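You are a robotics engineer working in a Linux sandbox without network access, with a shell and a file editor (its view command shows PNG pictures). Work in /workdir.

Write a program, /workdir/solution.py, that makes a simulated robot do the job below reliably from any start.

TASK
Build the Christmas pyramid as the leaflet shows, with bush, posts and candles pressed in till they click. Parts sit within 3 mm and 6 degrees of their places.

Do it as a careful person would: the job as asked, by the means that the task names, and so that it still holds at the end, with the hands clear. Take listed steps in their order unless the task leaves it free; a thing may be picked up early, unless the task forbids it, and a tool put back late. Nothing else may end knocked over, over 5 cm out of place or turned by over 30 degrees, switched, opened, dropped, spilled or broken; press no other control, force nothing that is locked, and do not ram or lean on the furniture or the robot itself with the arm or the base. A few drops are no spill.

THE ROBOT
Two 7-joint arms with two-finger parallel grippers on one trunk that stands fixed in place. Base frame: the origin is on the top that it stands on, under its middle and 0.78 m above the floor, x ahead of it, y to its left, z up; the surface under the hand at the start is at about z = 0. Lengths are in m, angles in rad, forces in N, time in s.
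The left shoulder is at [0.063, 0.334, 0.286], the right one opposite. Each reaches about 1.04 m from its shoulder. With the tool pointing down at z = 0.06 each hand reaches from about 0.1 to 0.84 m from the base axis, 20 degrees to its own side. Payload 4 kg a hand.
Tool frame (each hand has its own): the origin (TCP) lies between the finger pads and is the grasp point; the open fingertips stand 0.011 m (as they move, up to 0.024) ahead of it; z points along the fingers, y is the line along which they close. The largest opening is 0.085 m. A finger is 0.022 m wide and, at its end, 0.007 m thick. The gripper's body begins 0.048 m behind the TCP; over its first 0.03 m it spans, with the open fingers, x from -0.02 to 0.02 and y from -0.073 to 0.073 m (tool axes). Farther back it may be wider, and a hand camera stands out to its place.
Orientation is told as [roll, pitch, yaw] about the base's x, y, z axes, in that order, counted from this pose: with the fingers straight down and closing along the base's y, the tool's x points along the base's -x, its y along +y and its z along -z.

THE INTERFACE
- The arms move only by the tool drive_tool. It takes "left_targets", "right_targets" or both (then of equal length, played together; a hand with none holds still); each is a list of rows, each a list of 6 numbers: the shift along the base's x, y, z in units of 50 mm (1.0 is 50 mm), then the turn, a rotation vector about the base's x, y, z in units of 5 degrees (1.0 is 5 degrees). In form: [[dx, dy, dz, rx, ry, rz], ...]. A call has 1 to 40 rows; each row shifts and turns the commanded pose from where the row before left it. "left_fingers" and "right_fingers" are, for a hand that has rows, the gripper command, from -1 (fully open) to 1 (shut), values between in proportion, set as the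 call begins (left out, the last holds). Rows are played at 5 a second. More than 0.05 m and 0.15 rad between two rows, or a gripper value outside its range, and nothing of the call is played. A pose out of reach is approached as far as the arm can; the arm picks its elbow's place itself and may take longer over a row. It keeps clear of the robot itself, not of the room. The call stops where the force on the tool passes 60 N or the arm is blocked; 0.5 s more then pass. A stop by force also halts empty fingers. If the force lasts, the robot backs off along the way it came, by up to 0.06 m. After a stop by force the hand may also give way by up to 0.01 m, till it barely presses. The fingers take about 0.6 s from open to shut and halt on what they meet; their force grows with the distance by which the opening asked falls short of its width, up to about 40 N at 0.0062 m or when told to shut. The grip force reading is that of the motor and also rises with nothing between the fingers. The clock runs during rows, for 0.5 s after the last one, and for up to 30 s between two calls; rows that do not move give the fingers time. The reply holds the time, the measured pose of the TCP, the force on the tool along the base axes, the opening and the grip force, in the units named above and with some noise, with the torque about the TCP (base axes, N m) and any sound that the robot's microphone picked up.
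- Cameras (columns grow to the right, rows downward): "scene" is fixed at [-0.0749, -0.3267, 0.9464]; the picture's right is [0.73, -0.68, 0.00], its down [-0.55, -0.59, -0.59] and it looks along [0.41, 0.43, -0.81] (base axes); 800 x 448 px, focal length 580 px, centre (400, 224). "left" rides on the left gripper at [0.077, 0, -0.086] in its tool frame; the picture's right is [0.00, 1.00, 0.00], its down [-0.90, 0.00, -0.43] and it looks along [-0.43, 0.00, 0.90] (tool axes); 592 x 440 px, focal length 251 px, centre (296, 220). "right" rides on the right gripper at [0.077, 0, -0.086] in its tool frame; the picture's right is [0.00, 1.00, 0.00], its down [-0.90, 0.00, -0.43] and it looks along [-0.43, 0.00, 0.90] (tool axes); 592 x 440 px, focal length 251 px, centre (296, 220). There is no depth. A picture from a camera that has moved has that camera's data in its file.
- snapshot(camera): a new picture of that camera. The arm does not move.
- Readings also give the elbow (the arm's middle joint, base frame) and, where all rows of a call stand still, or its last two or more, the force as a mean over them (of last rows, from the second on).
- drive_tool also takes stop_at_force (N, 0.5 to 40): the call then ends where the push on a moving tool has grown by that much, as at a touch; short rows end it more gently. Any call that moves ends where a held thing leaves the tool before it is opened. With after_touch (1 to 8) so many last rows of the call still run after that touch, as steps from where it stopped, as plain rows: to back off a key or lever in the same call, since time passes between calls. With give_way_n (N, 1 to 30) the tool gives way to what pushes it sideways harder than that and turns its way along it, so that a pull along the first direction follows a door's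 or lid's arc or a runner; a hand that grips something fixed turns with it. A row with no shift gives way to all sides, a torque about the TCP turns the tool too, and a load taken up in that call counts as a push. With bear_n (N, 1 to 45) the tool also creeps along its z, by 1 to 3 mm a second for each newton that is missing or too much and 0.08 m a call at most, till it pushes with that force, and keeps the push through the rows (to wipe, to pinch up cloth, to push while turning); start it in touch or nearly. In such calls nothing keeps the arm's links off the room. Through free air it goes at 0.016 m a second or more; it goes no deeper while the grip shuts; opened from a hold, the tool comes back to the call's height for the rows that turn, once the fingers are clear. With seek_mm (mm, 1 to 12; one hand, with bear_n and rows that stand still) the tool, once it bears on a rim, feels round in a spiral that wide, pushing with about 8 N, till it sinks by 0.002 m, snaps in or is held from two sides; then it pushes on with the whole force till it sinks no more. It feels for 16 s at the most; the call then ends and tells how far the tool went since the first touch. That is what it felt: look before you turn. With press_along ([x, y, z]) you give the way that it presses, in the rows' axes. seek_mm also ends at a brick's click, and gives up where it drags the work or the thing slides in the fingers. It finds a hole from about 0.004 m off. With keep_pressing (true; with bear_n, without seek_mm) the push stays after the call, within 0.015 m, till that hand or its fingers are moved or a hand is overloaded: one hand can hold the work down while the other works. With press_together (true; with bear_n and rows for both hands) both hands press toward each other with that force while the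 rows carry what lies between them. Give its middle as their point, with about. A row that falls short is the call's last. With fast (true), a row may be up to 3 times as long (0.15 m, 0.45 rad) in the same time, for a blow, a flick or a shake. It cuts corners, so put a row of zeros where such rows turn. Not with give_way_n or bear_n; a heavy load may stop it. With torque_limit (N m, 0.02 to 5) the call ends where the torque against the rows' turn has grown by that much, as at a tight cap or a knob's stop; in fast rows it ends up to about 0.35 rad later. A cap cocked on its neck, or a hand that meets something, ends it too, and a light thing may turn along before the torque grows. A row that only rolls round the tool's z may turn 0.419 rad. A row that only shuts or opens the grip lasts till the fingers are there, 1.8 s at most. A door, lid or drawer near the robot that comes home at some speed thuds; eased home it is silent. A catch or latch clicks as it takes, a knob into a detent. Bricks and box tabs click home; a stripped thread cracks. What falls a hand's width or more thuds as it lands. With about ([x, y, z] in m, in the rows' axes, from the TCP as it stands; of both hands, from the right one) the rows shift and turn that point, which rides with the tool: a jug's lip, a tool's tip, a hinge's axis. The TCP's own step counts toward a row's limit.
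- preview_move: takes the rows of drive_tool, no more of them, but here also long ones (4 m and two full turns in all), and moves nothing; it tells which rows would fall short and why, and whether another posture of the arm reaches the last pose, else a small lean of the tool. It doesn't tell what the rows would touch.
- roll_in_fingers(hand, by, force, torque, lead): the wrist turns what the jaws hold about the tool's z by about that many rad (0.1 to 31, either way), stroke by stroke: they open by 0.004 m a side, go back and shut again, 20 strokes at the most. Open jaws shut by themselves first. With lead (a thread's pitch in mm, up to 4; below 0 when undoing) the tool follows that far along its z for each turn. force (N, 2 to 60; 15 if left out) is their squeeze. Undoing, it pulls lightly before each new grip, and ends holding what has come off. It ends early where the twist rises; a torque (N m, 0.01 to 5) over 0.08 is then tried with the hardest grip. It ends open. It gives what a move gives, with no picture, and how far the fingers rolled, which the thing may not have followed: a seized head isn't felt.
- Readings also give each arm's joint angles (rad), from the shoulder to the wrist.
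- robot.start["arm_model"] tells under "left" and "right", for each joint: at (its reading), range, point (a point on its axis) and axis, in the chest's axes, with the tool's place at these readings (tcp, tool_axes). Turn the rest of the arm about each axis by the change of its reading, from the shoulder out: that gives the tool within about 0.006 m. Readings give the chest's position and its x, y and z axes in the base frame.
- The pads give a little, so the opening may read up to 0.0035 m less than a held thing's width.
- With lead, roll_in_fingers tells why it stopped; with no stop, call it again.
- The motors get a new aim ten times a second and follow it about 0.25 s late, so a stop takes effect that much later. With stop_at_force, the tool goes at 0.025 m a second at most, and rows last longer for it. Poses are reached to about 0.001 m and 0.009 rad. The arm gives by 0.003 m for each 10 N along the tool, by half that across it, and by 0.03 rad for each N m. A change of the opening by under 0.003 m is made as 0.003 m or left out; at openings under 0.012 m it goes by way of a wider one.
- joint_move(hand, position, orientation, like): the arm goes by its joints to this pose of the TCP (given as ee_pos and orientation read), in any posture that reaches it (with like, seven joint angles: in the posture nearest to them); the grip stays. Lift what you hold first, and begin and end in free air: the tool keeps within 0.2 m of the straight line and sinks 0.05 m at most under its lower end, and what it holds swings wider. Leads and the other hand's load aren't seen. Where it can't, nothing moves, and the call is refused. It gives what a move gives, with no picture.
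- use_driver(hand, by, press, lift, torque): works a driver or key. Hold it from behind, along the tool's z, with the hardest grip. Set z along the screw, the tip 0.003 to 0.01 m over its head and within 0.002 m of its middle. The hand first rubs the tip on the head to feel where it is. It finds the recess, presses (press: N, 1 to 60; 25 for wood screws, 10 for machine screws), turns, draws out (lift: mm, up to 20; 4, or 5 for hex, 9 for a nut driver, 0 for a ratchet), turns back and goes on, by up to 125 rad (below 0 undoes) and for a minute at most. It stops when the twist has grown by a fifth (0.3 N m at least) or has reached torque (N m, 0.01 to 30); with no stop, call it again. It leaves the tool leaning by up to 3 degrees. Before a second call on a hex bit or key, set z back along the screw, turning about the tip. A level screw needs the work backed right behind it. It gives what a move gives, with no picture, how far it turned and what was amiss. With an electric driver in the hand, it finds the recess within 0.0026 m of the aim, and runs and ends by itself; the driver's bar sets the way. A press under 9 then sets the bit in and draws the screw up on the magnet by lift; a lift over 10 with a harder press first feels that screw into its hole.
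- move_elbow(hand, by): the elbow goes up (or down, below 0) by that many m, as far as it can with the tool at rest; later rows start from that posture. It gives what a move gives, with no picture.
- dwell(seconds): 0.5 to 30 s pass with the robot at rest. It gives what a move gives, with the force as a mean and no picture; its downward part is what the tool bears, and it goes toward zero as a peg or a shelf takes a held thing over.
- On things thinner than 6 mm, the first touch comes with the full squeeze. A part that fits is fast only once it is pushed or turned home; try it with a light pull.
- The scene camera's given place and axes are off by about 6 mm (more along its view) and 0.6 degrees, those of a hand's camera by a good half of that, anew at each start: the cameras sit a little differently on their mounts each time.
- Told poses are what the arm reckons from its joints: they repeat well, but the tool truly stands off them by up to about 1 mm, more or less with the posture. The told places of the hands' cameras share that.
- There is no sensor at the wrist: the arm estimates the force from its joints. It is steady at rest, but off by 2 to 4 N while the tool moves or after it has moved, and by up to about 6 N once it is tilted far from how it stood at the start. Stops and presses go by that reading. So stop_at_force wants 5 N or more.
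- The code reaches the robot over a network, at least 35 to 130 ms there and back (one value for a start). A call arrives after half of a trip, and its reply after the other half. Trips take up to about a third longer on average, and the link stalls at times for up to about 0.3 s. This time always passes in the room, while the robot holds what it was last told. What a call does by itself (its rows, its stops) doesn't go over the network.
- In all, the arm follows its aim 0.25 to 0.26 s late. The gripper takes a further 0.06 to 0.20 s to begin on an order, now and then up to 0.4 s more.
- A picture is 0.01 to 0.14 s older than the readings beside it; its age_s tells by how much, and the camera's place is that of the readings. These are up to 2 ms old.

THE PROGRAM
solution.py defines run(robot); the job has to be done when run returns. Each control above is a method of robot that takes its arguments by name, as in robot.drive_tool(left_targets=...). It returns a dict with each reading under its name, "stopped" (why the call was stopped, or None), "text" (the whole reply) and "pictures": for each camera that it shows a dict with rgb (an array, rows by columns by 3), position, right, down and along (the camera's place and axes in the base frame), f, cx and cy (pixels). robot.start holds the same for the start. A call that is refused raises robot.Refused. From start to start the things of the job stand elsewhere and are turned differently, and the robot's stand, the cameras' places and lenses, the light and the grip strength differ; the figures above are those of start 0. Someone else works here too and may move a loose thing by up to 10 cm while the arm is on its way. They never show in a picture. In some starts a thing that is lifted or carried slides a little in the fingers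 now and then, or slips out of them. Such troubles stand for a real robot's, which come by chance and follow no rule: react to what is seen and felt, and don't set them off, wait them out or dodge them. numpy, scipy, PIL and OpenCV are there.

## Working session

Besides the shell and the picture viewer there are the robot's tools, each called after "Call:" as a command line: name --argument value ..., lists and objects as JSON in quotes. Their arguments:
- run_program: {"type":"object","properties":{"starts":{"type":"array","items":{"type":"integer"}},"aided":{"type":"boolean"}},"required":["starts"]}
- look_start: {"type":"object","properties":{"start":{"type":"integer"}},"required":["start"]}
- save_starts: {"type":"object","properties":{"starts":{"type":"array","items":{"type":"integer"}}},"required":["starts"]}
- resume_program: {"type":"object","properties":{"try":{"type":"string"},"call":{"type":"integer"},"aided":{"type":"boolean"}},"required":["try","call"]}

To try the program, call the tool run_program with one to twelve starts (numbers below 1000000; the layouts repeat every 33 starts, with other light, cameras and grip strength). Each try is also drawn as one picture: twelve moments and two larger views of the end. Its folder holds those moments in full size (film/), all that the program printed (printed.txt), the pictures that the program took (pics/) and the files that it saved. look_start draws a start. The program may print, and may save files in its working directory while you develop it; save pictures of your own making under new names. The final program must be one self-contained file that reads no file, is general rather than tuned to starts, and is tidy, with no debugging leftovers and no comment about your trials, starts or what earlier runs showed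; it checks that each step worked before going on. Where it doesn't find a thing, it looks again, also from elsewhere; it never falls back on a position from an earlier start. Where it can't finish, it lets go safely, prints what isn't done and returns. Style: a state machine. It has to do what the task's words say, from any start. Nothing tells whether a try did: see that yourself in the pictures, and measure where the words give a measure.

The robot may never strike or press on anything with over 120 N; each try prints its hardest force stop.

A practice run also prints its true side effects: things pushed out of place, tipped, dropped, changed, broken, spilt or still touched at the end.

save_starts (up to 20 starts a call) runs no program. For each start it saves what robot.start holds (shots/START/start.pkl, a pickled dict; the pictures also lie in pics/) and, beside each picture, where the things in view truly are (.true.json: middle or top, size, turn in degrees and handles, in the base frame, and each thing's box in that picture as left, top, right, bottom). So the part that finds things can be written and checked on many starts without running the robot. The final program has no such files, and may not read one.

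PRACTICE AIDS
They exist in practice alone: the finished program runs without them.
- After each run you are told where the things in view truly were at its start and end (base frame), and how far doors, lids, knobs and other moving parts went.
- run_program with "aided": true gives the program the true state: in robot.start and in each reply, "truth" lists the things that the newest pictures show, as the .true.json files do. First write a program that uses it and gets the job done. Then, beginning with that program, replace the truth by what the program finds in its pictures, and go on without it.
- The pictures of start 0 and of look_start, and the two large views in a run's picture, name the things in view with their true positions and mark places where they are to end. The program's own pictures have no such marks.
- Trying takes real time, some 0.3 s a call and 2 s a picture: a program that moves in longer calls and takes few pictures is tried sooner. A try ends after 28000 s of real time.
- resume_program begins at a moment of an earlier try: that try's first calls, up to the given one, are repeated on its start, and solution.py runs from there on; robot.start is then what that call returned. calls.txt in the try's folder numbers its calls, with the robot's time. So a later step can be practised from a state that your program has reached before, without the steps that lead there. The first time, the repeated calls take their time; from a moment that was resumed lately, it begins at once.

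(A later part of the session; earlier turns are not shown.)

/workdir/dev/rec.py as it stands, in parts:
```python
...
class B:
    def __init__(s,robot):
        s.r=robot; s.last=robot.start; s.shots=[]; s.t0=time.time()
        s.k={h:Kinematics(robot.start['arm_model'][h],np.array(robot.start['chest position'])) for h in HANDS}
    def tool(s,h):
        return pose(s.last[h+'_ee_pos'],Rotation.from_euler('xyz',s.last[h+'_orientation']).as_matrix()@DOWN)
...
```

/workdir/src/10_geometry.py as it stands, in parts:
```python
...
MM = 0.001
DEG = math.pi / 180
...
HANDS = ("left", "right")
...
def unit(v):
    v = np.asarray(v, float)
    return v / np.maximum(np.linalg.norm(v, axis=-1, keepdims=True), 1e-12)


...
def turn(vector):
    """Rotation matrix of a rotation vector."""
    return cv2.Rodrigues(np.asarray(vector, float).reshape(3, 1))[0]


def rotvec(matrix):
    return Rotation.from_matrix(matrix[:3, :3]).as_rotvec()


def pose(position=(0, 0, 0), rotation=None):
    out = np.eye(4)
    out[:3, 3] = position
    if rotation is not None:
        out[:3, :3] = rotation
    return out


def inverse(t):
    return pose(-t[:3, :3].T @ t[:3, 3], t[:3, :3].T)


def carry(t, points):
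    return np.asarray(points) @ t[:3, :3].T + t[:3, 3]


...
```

```bash
cd /workdir
cat > src/30_shapes.py <<'E'

# ---------------------------------------------------------------- solids

SIDES = 16


def circle(count):
    angle = np.arange(count) * 2 * math.pi / count
    return np.stack([np.cos(angle), np.sin(angle), 0 * angle], 1)


def steps(length, spacing):
    count = max(1, round(length / spacing))
    return (np.arange(count) + 0.5) / count


class Round:
    """A cylinder or cone along z, perhaps bored; sizes in mm."""

    def __init__(self, paint, z0, z1, r0, r1=None, bore=0.0, at=(0, 0), rims=(True, True)):
        self.paint, self.rims = paint, rims
        self.z0, self.z1, self.r0, self.bore = z0 * MM, z1 * MM, r0 * MM, bore * MM
        self.r1 = self.r0 if r1 is None else r1 * MM
        self.at = np.array([at[0], at[1], 0.0]) * MM
        self.slope = (self.r0 - self.r1) / (self.z1 - self.z0)

    def planes(self):
        side = circle(SIDES) + self.slope * Z
        reach = side @ self.at + self.r0 * math.cos(math.pi / SIDES) + self.slope * self.z0
        norm = math.hypot(1, self.slope)
        return np.r_[side / norm, [Z, -Z]], np.r_[reach / norm, self.z1, -self.z0]

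    def edges(self, spacing):
        """Rows of point, tangent and the normals of the two faces that meet there."""
        for z, radius, face, drawn in ((self.z0, self.r0, -Z, self.rims[0]), (self.z1, self.r1, Z, self.rims[1])):
            for r, bored in ((radius, False), (self.bore, True)):
                if drawn and r > 1.2 * MM:
                    out = circle(int(np.clip(2 * math.pi * r / spacing, 10, 90)))
                    flat = np.tile(face, (len(out), 1))
                    yield np.stack([self.at + z * Z + r * out, np.cross(Z, out), flat,
                                    flat if bored else unit(out + self.slope * Z)], 1)

    def flanks(self, spacing):
        """Rows of axis point, radius and slope, from which the outline is found for any eye."""
        share = steps(self.z1 - self.z0, spacing)
        return np.c_[self.at + np.outer(self.z0 + share * (self.z1 - self.z0), Z),
                     self.r0 + share * (self.r1 - self.r0), np.full(len(share), self.slope)]

    def skin(self, spacing):
        levels = np.linspace(0, 1, 2 + int((self.z1 - self.z0) / spacing))
        rings = [(self.z0 + s * (self.z1 - self.z0), self.r0 + s * (self.r1 - self.r0)) for s in levels]
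        rings += [(self.z1, r) for r in np.arange(self.r1 - spacing, self.bore, -spacing)]
        return np.concatenate([self.at + z * Z + r * circle(6 + int(2 * math.pi * r / spacing)) for z, r in rings])


class Prism:
    """A convex outline (counterclockwise) drawn up along the z of a frame; sizes in mm."""

    def __init__(self, paint, outline, z0, z1, frame=None, hole=None):
        self.paint, self.z0, self.z1 = paint, z0 * MM, z1 * MM
        self.frame = np.eye(4) if frame is None else frame
        self.outline = np.c_[np.array(outline) * MM, np.zeros(len(outline))]
        self.hole = None if hole is None else np.c_[np.array(hole) * MM, np.zeros(len(hole))]
        self.out = np.cross(unit(np.roll(self.outline, -1, 0) - self.outline), Z)

    def planes(self):
        normals = np.r_[self.out, [Z, -Z]] @ self.frame[:3, :3].T
        return normals, np.r_[(self.out * self.outline).sum(1), self.z1, -self.z0] + normals @ self.frame[:3, 3]

    def edges(self, spacing):
        lines = []
        for i, (a, b) in enumerate(zip(self.outline, np.roll(self.outline, -1, 0))):
            lines += [(a + self.z0 * Z, b + self.z0 * Z, -Z, self.out[i]),
                      (a + self.z1 * Z, b + self.z1 * Z, Z, self.out[i])]
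            if self.z1 - self.z0 > 4 * MM:
                lines.append((a + self.z0 * Z, a + self.z1 * Z, self.out[i - 1], self.out[i]))
        if self.hole is not None:
            lines += [(a + self.z1 * Z, b + self.z1 * Z, Z, Z) for a, b in zip(self.hole, np.roll(self.hole, -1, 0))]
        for a, b, n1, n2 in lines:
            points = carry(self.frame, a + np.outer(steps(np.linalg.norm(b - a), spacing), b - a))
            rest = np.array([unit(b - a), n1, n2]) @ self.frame[:3, :3].T
            yield np.concatenate([points[:, None], np.tile(rest, (len(points), 1, 1))], 1)

    def flanks(self, spacing):
        return np.zeros((0, 5))

    def skin(self, spacing):
        middle = self.outline.mean(0)
        rim = np.concatenate([np.linspace(a, b, 1 + int(np.linalg.norm(b - a) / spacing), endpoint=False)
                              for a, b in zip(self.outline, np.roll(self.outline, -1, 0))])
        levels = np.linspace(self.z0, self.z1, 2 + int((self.z1 - self.z0) / spacing))
        inner = middle + (rim[::2] - middle) * 0.4 + self.z1 * Z
        return carry(self.frame, np.concatenate([rim + z * Z for z in levels] + [inner]))


def rect(x0, x1, y0, y1):
    return [(x0, y0), (x1, y0), (x1, y1), (x0, y1)]


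class Shape:
    """A rigid thing made of convex solids."""

    def __init__(self, solids, spacing=2.0):
        self.solids, spacing = solids, spacing * MM
        edges = [(e, s.paint) for s in solids for e in s.edges(spacing)]
        flanks = [(s.flanks(spacing), s.paint) for s in solids]
        self.edges = np.concatenate([e for e, _ in edges])
        self.flanks = np.concatenate([f for f, _ in flanks])
        self.paints = np.array([p for rows, p in edges + flanks + flanks for _ in rows])
        planes = [s.planes() for s in solids]
        self.normals = np.concatenate([n for n, _ in planes])
        self.reaches = np.concatenate([r for _, r in planes])
        self.firsts = np.cumsum([0] + [len(r) for _, r in planes[:-1]])
        self.skin = np.concatenate([s.skin(5 * MM) for s in solids])
        self.middle = (self.skin.min(0) + self.skin.max(0)) / 2
        self.radius = np.linalg.norm(self.skin - self.middle, axis=1).max()

    def distance(self, points):
        """A lower bound of each point's distance from the shape; negative inside."""
        return np.maximum.reduceat(points @ self.normals.T - self.reaches, self.firsts, 1).min(1)

    def hides(self, points, eye):
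        """Whether the shape stands between each point and the eye."""
        ray = eye - points
        depth = self.reaches - 0.15 * MM - points @ self.normals.T
        rate = ray @ self.normals.T
        cross = depth / np.where(abs(rate) < 1e-12, 1e-12, rate)
        enter = np.maximum.reduceat(np.where(rate < -1e-12, cross, 0), self.firsts, 1)
        leave = np.minimum.reduceat(np.where(rate < -1e-12, 1, cross), self.firsts, 1)
        return (np.maximum(enter, 0) < np.minimum(leave, 1)).any(1)

    def contour(self, eye):
        """Edge points that an eye sees, with tangents, outward directions (zero on creases) and paints."""
        point, tangent, n1, n2 = self.edges.transpose(1, 0, 2)
        front1, front2 = ((eye - point) * n1).sum(1) > 0, ((eye - point) * n2).sum(1) > 0
        points, tangents, seen = [point], [tangent], [front1 | front2]
        outward = [(n1 + n2) * (front1 != front2)[:, None]]
        axis, radius, slope = self.flanks[:, :3], self.flanks[:, 3], self.flanks[:, 4]
        look = eye - axis
        cosine = (radius - slope * look[:, 2]) / np.maximum(np.hypot(look[:, 0], look[:, 1]), 1e-9)
        for side in (-1, 1):
            angle = np.arctan2(look[:, 1], look[:, 0]) + side * np.arccos(np.clip(cosine, -1, 1))
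            out = np.stack([np.cos(angle), np.sin(angle), 0 * angle], 1)
            points.append(axis + radius[:, None] * out)
            tangents.append(unit(Z - slope[:, None] * out))
            outward.append(out + slope[:, None] * Z)
            seen.append(abs(cosine) < 1)
        points, keep = np.concatenate(points), np.flatnonzero(np.concatenate(seen))
        keep = keep[~self.hides(points[keep], eye)]
        return points[keep], np.concatenate(tangents)[keep], np.concatenate(outward)[keep], self.paints[keep]
E
cat > dev/dv.py <<'E'
import glob,pickle,sys,time
for f in sorted(glob.glob('/workdir/src/[1-8]*.py')): exec(compile(open(f).read(),f,'exec'))
np.set_printoptions(precision=3,suppress=True,linewidth=170)
def load(f):
    S=pickle.load(open(f,'rb'))
    for p in S:
        if p['rgb'].ndim<3: p['rgb']=cv2.imdecode(p['rgb'],1)
    return S
def told(p): return pose(p['position'],np.array([p['right'],p['down'],p['along']]).T)
def mont(ims,cols,out='/workdir/v/a.jpg'):
    ims=list(ims)
    while len(ims)%cols: ims.append(ims[0]*0)
    cv2.imwrite(out,np.vstack([np.hstack(ims[i:i+cols]) for i in range(0,len(ims),cols)])[...,::-1])
def label(im,t): cv2.putText(im,str(t),(3,14),0,0.5,(255,255,0),1); return im
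def crop(p,c,half,size=440):
    T=inverse(told(p)); q=carry(T,c); u=p['cx']+p['f']*q[0]/q[2]; v=p['cy']+p['f']*q[1]/q[2]; s=size/(2*half*p['f']/q[2])
    return cv2.warpAffine(p['rgb'],np.array([[s,0,size/2-s*u],[0,s,size/2-s*v]]),(size,size),flags=cv2.INTER_CUBIC)
E
cat > dev/t.py <<'E'
exec(open('/workdir/dev/dv.py').read())
S=load('data/explore0.pkl')
for h in HANDS:
    M=np.array([inverse(p['tool'])@told(p) for p in S if p['hand']==h])
    print(M.mean(0)[:3].round(5).tolist(),M.std(0)[:3].max(0)*1000)
print(' '.join(f"{i}:{p['tool'][0,3]:.2f},{p['tool'][1,3]:.2f}" for i,p in enumerate(S[:-1])))
C=lambda i,c,h: label(crop(S[i],c,h),i)
mont([C(7,[.36,.12,.03],.125),C(11,[.36,.12,.03],.12),C(10,[.424,.184,.03],.035),C(3,[.36,.185,.03],.035),
 C(6,[.36,.12,.03],.03),C(16,[.455,.27,.02],.037),C(19,[.455,.27,.02],.037),C(21,[.455,.27,.02],.037),
 C(26,[.39,.416,.02],.035),C(24,[.41,.416,.02],.06),C(28,[.41,.416,.02],.06),C(36,[.521,.521,.007],.06)],4)
E
python3 dev/t.py
```

```text
[[0.00016, -0.90265, -0.43038, 0.07696], [1.00001, -3e-05, 0.00045, -0.00023], [-0.00043, -0.43039, 0.90264, -0.08568]] [0.812 0.723 0.81  0.621]
[[0.0002, -0.90278, -0.43011, 0.07678], [1.00001, 0.00032, -0.0002, -0.0], [0.00032, -0.43011, 0.90279, -0.08585]] [0.897 0.744 0.848 0.272]
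0:0.36,0.12 1:0.36,0.09 2:0.36,0.08 3:0.36,0.15 4:0.36,0.20 5:0.33,0.12 6:0.36,0.12 7:0.36,0.12 8:0.36,0.15 9:0.40,0.12 10:0.30,0.12 11:0.36,0.19 12:0.36,0.19 13:0.12,0.09 14:0.16,0.12 15:0.12,0.12 16:0.49,0.27 17:0.46,0.27 18:0.46,0.20 19:0.45,0.27 20:0.40,0.27 21:0.40,0.30 22:0.31,0.21 23:0.31,0.28 24:0.39,0.36 25:0.39,0.42 26:0.39,0.44 27:0.39,0.40 28:0.39,0.33 29:0.39,0.41 30:0.44,0.41 31:0.43,0.48 32:0.36,0.42 33:0.55,0.52 34:0.52,0.50 35:0.50,0.52 36:0.52,0.54 37:0.24,0.57 38:0.36,0.12 39:0.36,0.14 40:0.33,0.12 41:0.36,0.10 42:0.40,0.12 43:0.19,-0.06 44:0.21,-0.12 45:0.24,-0.12 46:0.30,-0.11 47:0.33,-0.11 48:0.40,-0.05 49:0.47,-0.07 50:0.47,-0.11 51:0.47,-0.19 52:0.47,-0.17 53:0.50,-0.20 54:0.50,-0.25 55:0.45,-0.24 56:0.48,-0.24
```

View /workdir/v/a.jpg

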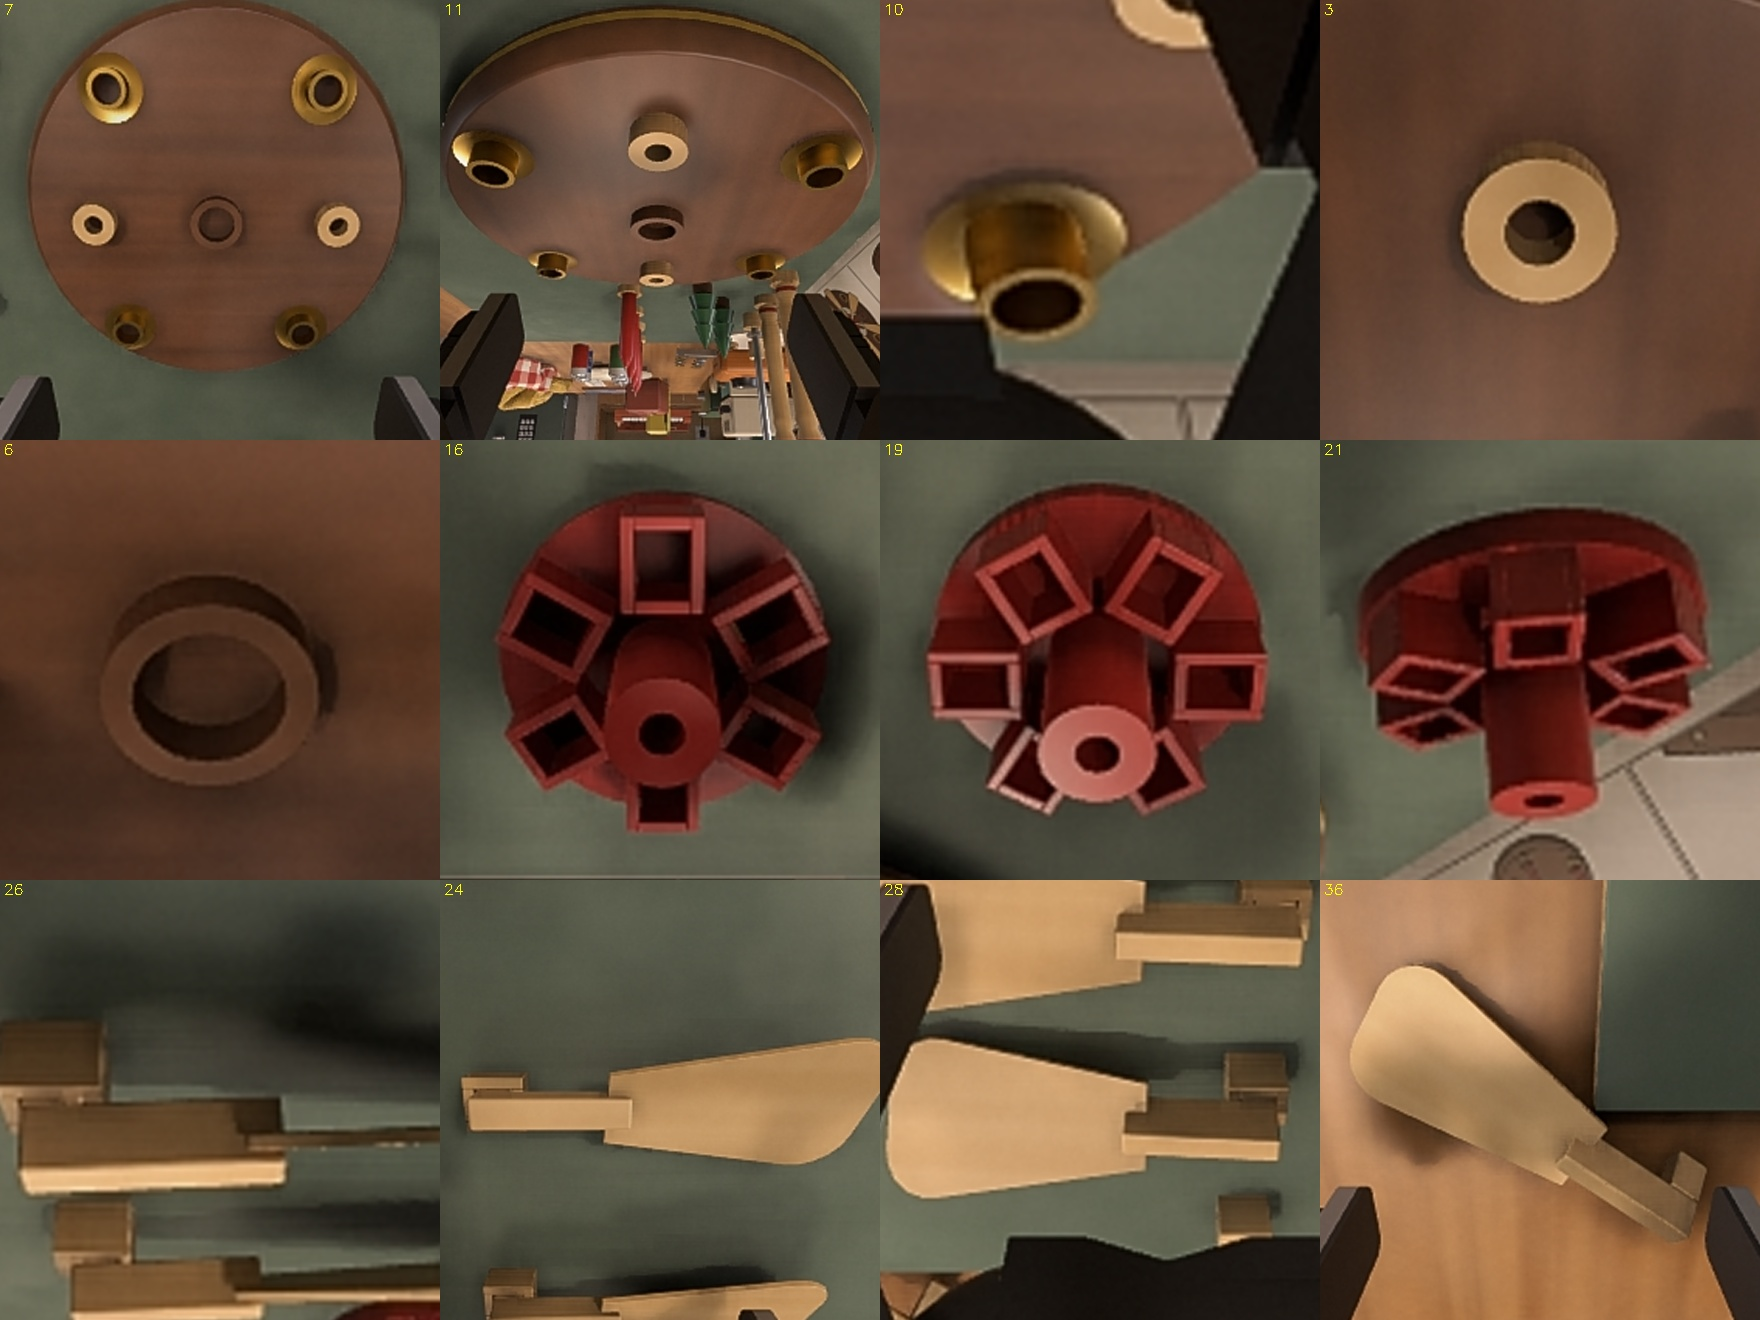

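```bash
cd /workdir && cat > src/45_gripper.py <<'E'

# ---------------------------------------------------------------- the hand

LENS = pose((0.0768, 0.0, -0.0858), np.array([[0, -0.9026, -0.4305], [1, 0, 0], [0, -0.4305, 0.9026]]))
WIDEST = 0.085
SIDEWAYS = pose(rotation=np.array([Y, Z, X]).T)
_hands = {}


def fingertip(opening):
    """How far the fingertips stand ahead of the TCP."""
    return math.sqrt(0.0565 ** 2 - (opening / 2 - 0.005) ** 2) - 0.0322


def hand_shape(opening):
    """The gripper with its camera and wrist, in the tool frame."""
    key = round(opening / (2 * MM))
    if key not in _hands:
        g, tip = float(key), fingertip(2 * key * MM) / MM
        solids = []
        for frame in (SIDEWAYS, pose(rotation=turn(Z * math.pi)) @ SIDEWAYS):
            solids += [
                Prism("pad", rect(g, g + 7.5, tip - 38, tip), -11, 11, frame),
                Prism("pad", [(g + 7, tip - 52), (g + 32, tip - 56), (g + 30, tip - 44), (g + 12, tip - 22),
                              (g + 7, tip - 18)], -13.5, 13.5, frame),
                Prism("pad", [(8, -80), (g / 4 + 60, -88), (g + 32, tip - 48), (g + 9, tip - 32), (g + 2, tip - 38)],
                      -19.5, 19.5, frame)]
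        solids += [Prism("pad", rect(-31, 31, -40, 40), -95, -61), Round("pad", -145, -80, 42),
                   Round("pad", -330, -145, 48)]
        front = Shape(solids, 8)
        camera = [Prism("pad", rect(-23, 23, -23, 23), -28, 2, LENS), Prism("pad", rect(30, 80, -18, 18), -135, -105)]
        _hands[key] = front, Shape(solids + camera, 8)
    return _hands[key]
E
cat > src/50_vision.py <<'E'

# ---------------------------------------------------------------- pictures

def sample(image, points):
    """The image's values at an array of (column, row) places, interpolated."""
    flat = np.ascontiguousarray(points, np.float32).reshape(len(points), -1, 2)
    values = cv2.remap(image, flat, None, cv2.INTER_LINEAR, borderMode=cv2.BORDER_REPLICATE)
    return values.reshape(*points.shape[:-1], *image.shape[2:])


class Mount:
    """Where a hand's camera truly sits, relative to its told place."""

    def __init__(self):
        self.error = np.eye(4)


class View:
    """One picture of a hand's camera."""

    TINTS = np.array([[1 / 3, 1 / 3, 1 / 3], [1.3, -1.3, 0], [0.6, 0.6, -1.2]], np.float32)

    def __init__(self, picture, mount, opening):
        self.rgb, self.mount = np.asarray(picture["rgb"]), mount
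        u, _, vt = np.linalg.svd(np.array([picture["right"], picture["down"], picture["along"]]).T)
        self.told = pose(picture["position"], u @ vt)
        self.tool = self.told @ inverse(LENS)
        self.focal, self.centre = picture["f"], np.array([picture["cx"], picture["cy"]]) - 0.5
        self.smooth = cv2.GaussianBlur(self.rgb.astype(np.float32), (0, 0), 0.6)
        self.tints = self.smooth @ self.TINTS.T
        self.free = self.clear_of_hand(opening)
        self.cache = {}

    @property
    def camera(self):
        return self.told @ self.mount.error

    def clear_of_hand(self, opening):
        mask = np.ones(self.rgb.shape[:2], np.uint8)
        for solid in hand_shape(opening)[0].solids[:7]:
            seen = carry(inverse(LENS @ self.mount.error), solid.skin(8 * MM))
            seen = seen[seen[:, 2] > 0.01]
            hull = cv2.convexHull((self.centre + self.focal * seen[:, :2] / seen[:, 2:]).round().astype(np.int32))
            cv2.fillConvexPoly(mask, hull, 0)
        mask[[0, -1]] = mask[:, [0, -1]] = 0
        return cv2.erode(mask, np.ones((5, 5), np.uint8))

    def project(self, points):
        seen = carry(inverse(self.camera), points)
        depth = seen[..., 2:]
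        return np.where(depth > 0.01, self.centre + self.focal * seen[..., :2] / np.maximum(depth, 0.01), -9.0)

    def lookup(self, image, pixels):
        """The nearest values of an image; its border stands for all that lies outside."""
        columns = np.clip(pixels[..., 0] + 0.5, 0, image.shape[1] - 1).astype(np.intp)
        rows = np.clip(pixels[..., 1] + 0.5, 0, image.shape[0] - 1).astype(np.intp)
        return image[rows, columns]

    def shows(self, points):
        return self.lookup(self.free, self.project(points)) > 0

    def contour(self, shape, place, others=()):
        """The part of a shape's contour that this picture shows, in the shape's own frame."""
        eye = self.camera[:3, 3]
        rows = shape.contour(carry(inverse(place), eye))
        points = carry(place, rows[0])
        keep = self.shows(points)
        middle = carry(place, shape.middle)
        for other, where in others:
            centre = carry(where, other.middle)
            share = np.clip((centre - eye) @ (middle - eye) / ((middle - eye) @ (middle - eye)), 0, 1)
            if np.linalg.norm(eye + share * (middle - eye) - centre) < other.radius + shape.radius:
                back = inverse(where)
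                keep[keep] = ~other.hides(carry(back, points[keep]), carry(back, eye))
        return [r[keep] for r in rows]

    def across(self, points, tangents):
        """Pixels of edge points, the edges' normals in the picture, and the pixels that a metre of edge covers."""
        pixels = self.project(points)
        along = (self.project(points + 1e-4 * tangents) - pixels) / 1e-4
        length = np.linalg.norm(along, axis=1)
        return pixels, np.c_[along[:, 1], -along[:, 0]] / np.maximum(length, 1e-9)[:, None], length

    def edges_near(self, pixels, normals, reach):
        """Offsets and strengths (0 to 1) of the picture's edges along each normal."""
        offsets = np.arange(-reach - 1.5, reach + 1.6, 0.5)
        line = pixels[:, None] + offsets[:, None] * normals[:, None]
        side = np.c_[-normals[:, 1], normals[:, 0]][:, None]
        before, level, after = (sample(self.tints, line + k * side) for k in (-1, 0, 1))
        level = (before + level + after) / 3
        scale = np.sqrt(np.maximum(level[:, 1:-1, 0], 25) / 100)
        change = np.linalg.norm(level[:, 2:] - level[:, :-2], axis=2) / scale
        sideways = np.linalg.norm(after - before, axis=2)[:, 1:-1] / (2 * scale)
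        low, top, high = change[:, :-2], change[:, 1:-1], change[:, 2:]
        peak = (top > low) & (top >= high) & (sideways[:, 1:-1] < 0.6 * top)
        exact = offsets[2:-2] + 0.25 * (high - low) / np.maximum(2 * top - low - high, 1e-6)
        return exact, np.where(peak, top ** 2 / (top ** 2 + 5.0 ** 2), 0)

    def match(self, points, tangents, slack):
        """For each edge point: its offset from the likeliest edge, a weight, and the offset's gradient in space."""
        pixels, normals, length = self.across(points, tangents)
        offsets, strengths = self.edges_near(pixels, normals, math.ceil(2.5 * slack))
        likely = strengths * np.exp(-0.5 * (np.minimum(abs(offsets), 50) / slack) ** 2)
        rows, best = np.arange(len(points)), likely.argmax(1)
        camera = self.camera
        seen = carry(inverse(camera), points)
        gradient = self.focal / seen[:, 2:] * np.c_[normals, -(normals * seen[:, :2]).sum(1) / seen[:, 2]]
        share = np.minimum(1, length * MM)
        return np.clip(offsets[rows, best], -50, 50), likely[rows, best], share, gradient @ camera[:3, :3].T


@dataclass
class Fit:
    place: np.ndarray
    score: float
    count: float


def nudge(place, step, pivot):
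    """A pose moved by a shift and by a turn about a point."""
    rotation = turn(step[3:])
    return pose(pivot + step[:3] + rotation @ (place[:3, 3] - pivot), rotation @ place[:3, :3])


def refine(shape, start, views, spread, others=(), slacks=(3, 2.5, 2, 1.5, 1.2, 1, 0.8, 0.8), axes=None, pivot=None):
    """Fits a shape's pose to the edges in the views.

    spread: how far the pose may be from the start, as three shifts and three turns along `axes`.
    """
    pivot = shape.middle if pivot is None else pivot
    frame = np.kron(np.eye(2), np.eye(3) if axes is None else axes)
    prior = frame @ np.diag(1 / np.asarray(spread, float) ** 2) @ frame.T
    place, score, count = start, 0.0, 0.0
    for index, slack in enumerate(slacks):
        if index % 3 == 0:
            contours = [v.contour(shape, place, others) for v in views]
        centre = carry(place, pivot)
        off = np.r_[centre - carry(start, pivot), rotvec(place @ inverse(start))]
        normal, right, score, count = prior.copy(), -prior @ off, 0.0, 0.0
        for view, (points, tangents, _, _) in zip(views, contours):
            if len(points) < 6:
                continue
            points = carry(place, points)
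            offset, likely, share, gradient = view.match(points, tangents @ place[:3, :3].T, slack)
            rows = np.c_[gradient, np.cross(points - centre, gradient)]
            weight = likely * share / max(1.0, share.sum() / 150)
            normal += rows.T @ (rows * weight[:, None])
            right += rows.T @ (offset * weight)
            score, count = score + likely @ share, count + share.sum()
        place = nudge(place, np.linalg.solve(normal, right), centre)
    return Fit(place, score / max(count, 10.0), count)
E
cat > dev/dims.py <<'E'
exec(open('/workdir/dev/dv.py').read())
import json,os
def foot(d):
    s=[Round('brass',0,d['g'],110),Round('dark',d['g'],d['h'],d['r0'],d['r1']),Round('dark',d['h'],d['ch'],d['cr'],bore=d['cb'])]
    s+=[Round('wood',d['h'],d['ph'],d['pr'],bore=d['pb'],at=(0,k*d['py'])) for k in(-1,1)]
    for a in(-1,1):
        for b in(-1,1):
            at=(a*d['kx'],b*d['ky']); s+=[Round('brass',d['h'],d['kh'],d['kr'],bore=d['kb'],at=at),Round('brass',d['h'],d['dh'],d['dr']-5,d['dr'],at=at,rims=(False,True))]
    return s
def hub(d):
    return [Round('red',0,d['h'],d['r']),Round('red',d['h'],d['bh'],d['br'],bore=d['bb'])]+[Prism('red',rect(d['c']-d['ox'],d['c']+d['ox'],-d['oy'],d['oy']),d['h'],d['sh'],pose(rotation=turn(Z*k*60*DEG)),rect(d['c']-d['ix'],d['c']+d['ix'],-d['iy'],d['iy'])) for k in range(6)]
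def bush(d): return [Round('brass',0,d['h'],d['r'],bore=d['b'])]
def holder(d): return [Prism('wood',rect(-d['ox'],d['ox'],-d['oy'],d['oy']),0,d['h'],None,rect(-d['ix'],d['ix'],-d['iy'],d['iy']))]
def vane(d):
    half=[(d['b0'],d['w0']),(d['x1'],d['w1']),(d['x2'],d['w2']),(d['x3'],d['w3']),(d['x4'],d['w4'])]
    return [Prism('wood',rect(-d['px'],d['px'],-d['py'],d['py']),0,d['s0']),Prism('wood',rect(-d['sx0'],d['sx1'],-d['sy'],d['sy']),d['s0'],d['s1']),
       Prism('wood',[(x,-y) for x,y in half]+half[::-1],-d['t'],d['t'],pose((0,0,d['bz']*MM),turn(X*d['a']*DEG)))]
def beam(d): return [Prism('dark',rect(-d['l'],d['l'],-d['w'],d['w']),0,d['h'])]+[Round('dark',d['h']-1,d['h'],d[r],at=(k*d['x'],0),rims=(False,True)) for k,r in((-1,'r'),(0,'rc'),(1,'r'))]
def table(d): return [Round('white',0,d['h'],d['r']),Round('wood',d['h'],d['bh'],d['br'],bore=d['bb'])]+[Round('wood',d['h'],d['rh'],d['rr'],bore=d['rb'],at=d['c']*circle(3)[k]) for k in range(3)]
def spruce(d): return [Round('dark',0,d['z0'],d['r']),Round('green',d['z0'],d['z1'],d['a0'],d['a1']),Round('green',d['z1'],d['z2'],d['b0'],d['b1']),Round('green',d['z2'],d['z3'],d['c0'],d['c1'])]
def candle(d): return [Round('wood',0,d['hh'],d['hr'],bore=d['hb']),Round('red',0,d['z1'],d['r']),Round('red',d['z1'],d['z2'],d['r'],d['r2'],rims=(False,False))]
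def post(d): return [Round('wood',0,d['hh'],d['hr']),Round('wood',d['hh'],d['z1'],d['r']),Round('wood',d['z1'],d['z2'],d['r2']),Round('wood',d['z2'],d['z3'],d['r3'])]
def spindle(d): return [Round('wood',0,d['hh'],d['hr']),Round('steel',d['c0'],d['c1'],d['cr']),Round('steel',0,d['z1'],d['r']),Round('steel',d['z1'],d['z2'],d['r2'])]
D=dict(foot=dict(g=3,h=19,r0=109,r1=106,ch=27,cr=13.5,cb=10,ph=29,pr=11.5,pb=5.5,py=68,kx=62,ky=62,kh=31,kr=10,kb=7.5,dh=22,dr=17),
 hub=dict(h=4,r=29,bh=36,br=8,bb=3,c=20.5,ox=7.3,oy=6,ix=5.3,iy=4,sh=16),bush=dict(h=23,r=9.6,b=4),holder=dict(ox=8,oy=7,ix=5.3,iy=4,h=10),
 vane=dict(px=5,py=3.6,s0=14,s1=26,sx0=5,sx1=35,sy=3.6,b0=30,w0=10,x1=87,w1=20,x2=93,w2=19.3,x3=98,w3=15,x4=100,w4=9,t=1,bz=20,a=-28),
 beam=dict(l=85,w=13,h=11,x=68,r=4,rc=5),table=dict(h=4,r=52,bh=28,br=9,bb=4.2,c=35,rh=10,rr=12,rb=9),
 spruce=dict(z0=12,r=8,z1=28,a0=13,a1=9,z2=42,b0=11,b1=6,z3=58,c0=8,c1=1),candle=dict(hh=6,hr=11,hb=8,z1=55,r=7,z2=64,r2=1.5),
 post=dict(hh=6,hr=11,z1=125,r=7,z2=133,r2=8.5,z3=147,r3=3.2),spindle=dict(hh=16,hr=10,c0=24,c1=27,cr=9,z1=156,r=3.5,z2=176,r2=2.5))
P=lambda x,y,z=.009,yaw=0,p=0:pose((x,y,z),turn(Z*yaw*DEG)@turn(Y*p*DEG))
FIX=[.003,.003,1e-5,1e-4,1e-4,.05]; FREE=[.004]*3+[.1]*3
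I=[['foot',P(.36,.12),[1e-5]*3+[1e-5]*3],['hub',P(.455,.27),FIX],['bush',P(.306,.279),FIX],['holder',P(.366,.482),FIX],['holder',P(.366,.416),FIX],['vane',P(.365,.416,.0095,0,3),FREE],['vane',P(.365,.35,.0095,0,3),FREE],
 ['beam',pose((.126,.129,.011),turn(Z*-68*DEG)@turn(X*7*DEG))@pose((0,0,-.0055)),FREE],['table',P(.497,-.24,yaw=21),FIX],['spruce',P(.188,-.123),FIX],['spruce',P(.402,-.032),FIX],['spruce',P(.425,-.076),FIX],
 ['post',P(.47,-.01),[.001]*2+[1e-5,.03,.03,1e-5]],['post',P(.47,-.07),[.001]*2+[1e-5,.03,.03,1e-5]],['spindle',P(.47,-.13),[.001]*2+[1e-5,.03,.03,1e-5]]]+[['candle',P(.335,-.05-.06*k),[.005]*2+[1e-5,.03,.03,1e-5]] for k in range(4)]
S=load('data/explore0.pkl')[:-1]; M={h:Mount() for h in HANDS}
V=[View(p,M[p['hand']],p['width']) for p in S]
if os.path.exists('data/dims.pkl'):
    D0,I0,E,TT=pickle.load(open('data/dims.pkl','rb'))
    for h in HANDS: M[h].error=E[h]
    for v,t in zip(V,TT): v.told=t
    D.update({k:v for k,v in D0.items() if k not in sys.argv[2:]})
    I=[a if a[0] in sys.argv[2:] else b for a,b in zip(I,I0)]+I[len(I0):]
def shp(n,d=None): return Shape(globals()[n](d or D[n]),1.5 if n!='foot' else 2.5)
def save(): pickle.dump((D,I,{h:M[h].error for h in HANDS},[v.told for v in V]),open('data/dims.pkl','wb'))
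def show(vi,ii,half,c=None,size=440,SH=None,draw=True):
    v=V[vi]; SH=SH or {n:shp(n) for n in D}; n,T,_=I[ii]
    c=carry(T,SH[n].middle if c is None else c); uv=v.project(c); s=size/(2*half*v.focal/carry(inverse(v.camera),c)[2])
    im=cv2.warpAffine(v.rgb,np.array([[s,0,size/2-s*uv[0]],[0,s,size/2-s*uv[1]]]),(size,size),flags=cv2.INTER_CUBIC)
    for j,(n,T,_) in enumerate(I):
        for q in (v.project(carry(T,v.contour(SH[n],T,[(SH[a],b) for k,(a,b,_) in enumerate(I) if k!=j])[0]))-uv)*s+size/2:
            if draw and 0<q.min() and q.max()<size: cv2.circle(im,tuple((q*8).round().astype(int)),8,(0,255,255),-1,cv2.LINE_AA,3)
    return label(im,vi)
E
cat > dev/t.py <<'E'
exec(open('/workdir/dev/dims.py').read())
from scipy.optimize import minimize
# first mount guess from foot
SH={n:shp(n) for n in D}
for h in HANDS:
  vs=[v for v,p in zip(V,S) if p['hand']==h and np.linalg.norm(v.tool[:2,3]-[.36,.12])<.09]
  for slack in (8,6,5,4,3,3,2,2,1.5):
    A=np.diag([1/.004**2]*3+[1/.01**2]*3); b=np.zeros(6)
    for v in vs:
        p,t,_,_=v.contour(SH['foot'],I[0][1]); p=carry(I[0][1],p); o,l,s,g=v.match(p,t,slack); C=v.camera
        J=-np.c_[g@C[:3,:3],np.cross(p-C[:3,3],g)@C[:3,:3]]; A+=J.T@(J*(l*s)[:,None]); b+=J.T@(o*l*s)
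    x=np.linalg.solve(A,b); M[h].error=M[h].error@pose(x[:3],turn(x[3:]))
  print(M[h].error[:3,3]*1000,rotvec(M[h].error)/DEG)
save()
f=lambda *a,**k: show(*a,SH=SH,**k)
mont([f(1,0,.13),f(26,5,.06),f(28,5,.06),f(15,7,.09),f(54,8,.065),f(45,9,.035),f(46,16,.04),f(49,13,.03,c=[0,0,.135]),f(48,13,.03,c=[0,0,.02]),f(51,14,.03,c=[0,0,.02]),f(52,14,.03,c=[0,0,.16]),f(19,1,.037)],4)
E
python3 dev/t.py
```

```text
[-0.407 -3.632 -1.702] [-0.591  0.362 -0.138]
[ 1.066 -0.362  1.603] [-0.049  0.799 -0.506]
```

View /workdir/v/a.jpg

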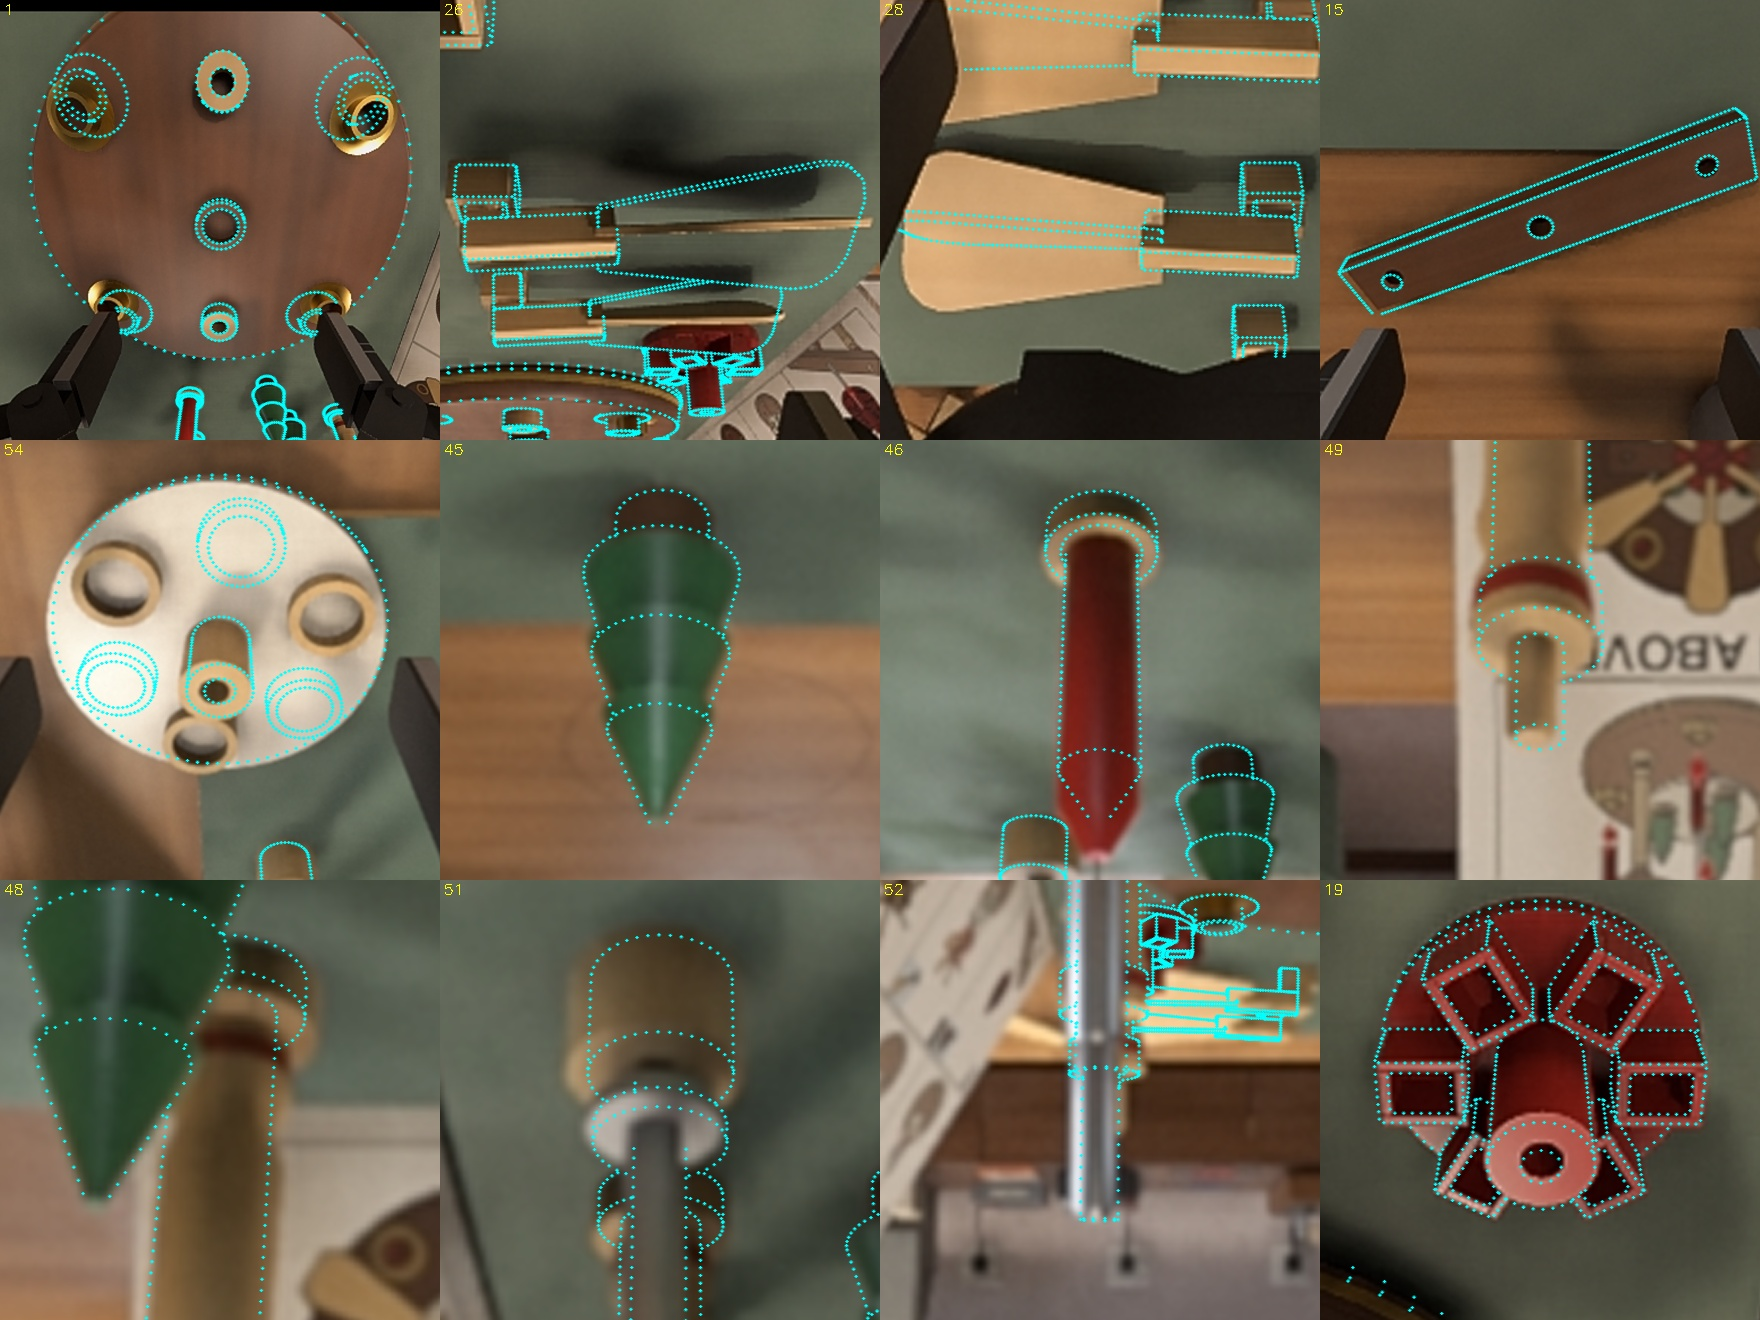

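```bash
cd /workdir && cat > dev/ba.py <<'E'
from scipy.spatial import cKDTree
def ba(slack,fixed=(),pv=(.0004,.0008),dsig=1.0):
    SH={n:shp(n) for n in D}; keys=[(n,k) for n in D for k in D[n] if (n,k) not in fixed]
    SP={(n,k):shp(n,{**D[n],k:D[n][k]+1e-3}) for n,k in keys}
    o1=len(keys); o2=o1+6*len(I); o3=o2+12; N=o3+6*len(V)
    pr=np.r_[[1/dsig**2]*o1,np.concatenate([1/np.array(s)**2 for _,_,s in I]),[1/.004**2]*12,([1/pv[0]**2]*3+[1/pv[1]**2]*3)*len(V)]
    A=np.diag(pr); b=np.zeros(N); res=[]
    for vi,v in enumerate(V):
        C=v.camera; T0=told(S[vi]); b[o3+6*vi:o3+6*vi+6]-=pr[-6:]*np.r_[C[:3,:3].T@(v.told[:3,3]-T0[:3,3]),C[:3,:3].T@rotvec(v.told@inverse(T0))]
        for j,(n,T,_) in enumerate(I):
            if np.linalg.norm(carry(T,SH[n].middle)-C[:3,3])>(.32 if n=='foot' else .24): continue
            p0,t,_,_=v.contour(SH[n],T,[(SH[a],c) for k,(a,c,_) in enumerate(I) if k!=j])
            if len(p0)<15: continue
            p=carry(T,p0); o,l,s,g=v.match(p,t@T[:3,:3].T,slack); w=l*s*.5; res.append((o,w))
            cols=[];J=[]; eye=carry(inverse(T),C[:3,3])
            for ki,key in enumerate(keys):
                if key[0]==n:
                    q=SP[key].contour(eye)[0]; dd,ii=cKDTree(q).query(p0); dp=(q[ii]-p0)*(dd<1e-5)[:,None]/1e-3
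                    cols.append(ki); J.append((dp@T[:3,:3].T*g).sum(1))
            Jc=-np.c_[g@C[:3,:3],np.cross(p-C[:3,3],g)@C[:3,:3]]
            J=np.c_[np.array(J).T,g,np.cross(p-T[:3,3],g),Jc,Jc]
            hi=HANDS.index(S[vi]['hand']); cols+=[*range(o1+6*j,o1+6*j+6),*range(o2+6*hi,o2+6*hi+6),*range(o3+6*vi,o3+6*vi+6)]
            A[np.ix_(cols,cols)]+=J.T@(J*w[:,None]); b[cols]+=J.T@(o*w)
    x=np.linalg.solve(A,b)*1.3
    for (n,k),dx in zip(keys,x): D[n][k]+=dx
    for j,it in enumerate(I): it[1]=nudge(it[1],x[o1+6*j:o1+6*j+6],it[1][:3,3])
    for hi,h in enumerate(HANDS): y=x[o2+6*hi:o2+6*hi+6]; M[h].error=M[h].error@pose(y[:3],turn(y[3:]))
    for vi,v in enumerate(V): y=x[o3+6*vi:o3+6*vi+6]; v.told=v.told@pose(y[:3],turn(y[3:]))
    o,w=map(np.concatenate,zip(*res)); print('rms %.2f w %.0f'%(np.sqrt((o*o*w).sum()/w.sum()),w.sum()),end='; ')
def report():
    print()
    for n in D: print(n,' '.join(f'{k}={v:.2f}' for k,v in D[n].items()))
    for n,T,_ in I: print(n,(T[:3,3]*1000).round(1),(Rotation.from_matrix(T[:3,:3]).as_euler('xyz')/DEG).round(1),end='; ')
    for h in HANDS: print(M[h].error[:3,3]*1000,rotvec(M[h].error)/DEG)
    e=np.array([np.r_[v.told[:3,3]-told(p)[:3,3],rotvec(v.told@inverse(told(p)))] for v,p in zip(V,S)])*1000; print(e.std(0),abs(e).max(0))
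E
cat > dev/t.py <<'E'
exec(open('/workdir/dev/dims.py').read());exec(open('/workdir/dev/ba.py').read())
D['foot'].update(kx=69,ky=58); D['vane']['a']=28; I[8][1]=P(.497,-.24,yaw=-39); D['candle'].update(z1=61,z2=70); D['spindle'].update(hr=12,c0=25,c1=27)
D['post'].update(hr=12,z1=122,z2=131)
FX=[('foot','r0'),('hub','r'),('beam','l'),('table','r')][:0]
for s in (3,3,2.5,2,2,1.5,1.5,1.2,1,1,1,.8,.8): ba(s,FX)
save(); report()
SH={n:shp(n) for n in D}; f=lambda *a,**k: show(*a,SH=SH,**k)
mont([f(11,0,.13),f(26,5,.06),f(28,5,.06),f(24,5,.06),f(54,8,.065),f(45,9,.035),f(46,16,.04),f(49,13,.03,c=[0,0,.135]),f(49,14,.03,c=[0,0,.165]),f(51,14,.03,c=[0,0,.02]),f(31,3,.02),f(19,1,.037)],4)
E
time python3 dev/t.py
```

```text
rms 1.71 w 15583; rms 1.23 w 18119; rms 0.96 w 18535; rms 0.78 w 18460; rms 0.76 w 18696; rms 0.63 w 18016; rms 0.59 w 18244; rms 0.50 w 17885; rms 0.43 w 17628; rms 0.42 w 17724; rms 0.42 w 17831; rms 0.37 w 17186; rms 0.37 w 17276; 
foot g=4.81 h=19.32 r0=110.42 r1=104.87 ch=27.15 cr=14.48 cb=10.06 ph=29.35 pr=11.61 pb=4.86 py=68.09 kx=69.46 ky=54.24 kh=30.33 kr=9.60 kb=6.94 dh=21.31 dr=16.46
hub h=5.60 r=29.07 bh=35.57 br=8.63 bb=3.00 c=20.01 ox=7.38 oy=6.42 ix=5.23 iy=4.22 sh=17.44
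bush h=22.12 r=9.93 b=3.79
holder ox=8.19 oy=7.37 ix=5.05 iy=4.22 h=11.84
vane px=7.05 py=3.92 s0=12.15 s1=23.28 sx0=6.38 sx1=34.32 sy=3.94 b0=28.45 w0=11.22 x1=86.68 w1=21.21 x2=92.43 w2=19.68 x3=96.67 w3=15.75 x4=98.77 w4=10.47 t=0.02 bz=18.45 a=30.43
beam l=85.16 w=13.05 h=10.76 x=68.18 r=3.75 rc=4.45
table h=5.97 r=52.19 bh=27.62 br=9.96 bb=3.76 c=36.01 rh=11.38 rr=12.48 rb=9.18
spruce z0=13.10 r=8.40 z1=26.27 a0=12.57 a1=8.26 z2=39.09 b0=11.19 b1=5.61 z3=57.83 c0=8.34 c1=0.62
candle hh=6.70 hr=11.64 hb=11.69 z1=61.74 r=6.73 z2=70.38 r2=2.03
post hh=8.71 hr=12.14 z1=124.88 r=7.52 z2=131.60 r2=8.54 z3=146.69 r3=3.19
spindle hh=15.60 hr=12.14 c0=24.62 c1=24.68 cr=9.22 z1=151.78 r=3.80 z2=176.10 r2=1.86
foot [360.1 120.2   9.1] [-0. -0.  0.]; hub [455.2 270.5   8.9] [ 0. -0.  0.]; bush [305.9 279.4   9. ] [0. 0. 0.]; holder [365.  482.8   9. ] [-0.  -0.   0.1]; holder [365.  416.7   8.9] [-0.  -0.   0.3]; vane [366.3 416.6   9.9] [-0.4  2.5 -0.2]; vane [366.3 350.4   9.8] [-0.5  2.5 -0.3]; beam [127.  129.2   4.7] [  6.2  -2.8 -68.1]; table [ 497.5 -239.8    9. ] [ -0.   -0.  -39.3]; spruce [ 188.6 -123.     9. ] [-0.  0. -0.]; spruce [402.2 -31.9   9. ] [ 0. -0.  0.]; spruce [425.3 -75.8   9. ] [-0. -0. -0.]; post [470.4  -9.9   9. ] [-0.1  0.1  0. ]; post [470.4 -69.9   9. ] [-0. -0.  0.]; spindle [ 470.5 -129.9    9. ] [-0.1 -0.1  0. ]; candle [335.4 -44.4   9.1] [ 4.8 -2.  -0.1]; candle [ 335.3 -109.9    9. ] [-0.  -0.2 -0. ]; candle [ 335.3 -174.9    9. ] [-0.2 -0.2 -0. ]; candle [ 333.8 -227.3    9. ] [ 0.9  0.4 -0. ]; [ 0.039 -2.632 -2.112] [-0.225  0.229 -0.228]
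[ 4.436 -0.313  1.619] [ 0.057 -0.173 -0.076]
[0.317 0.216 0.205 0.384 0.405 0.272] [0.792 0.784 0.602 1.048 1.484 0.815]
real	0m49.034s
user	1m17.842s
sys	0m12.696s
```

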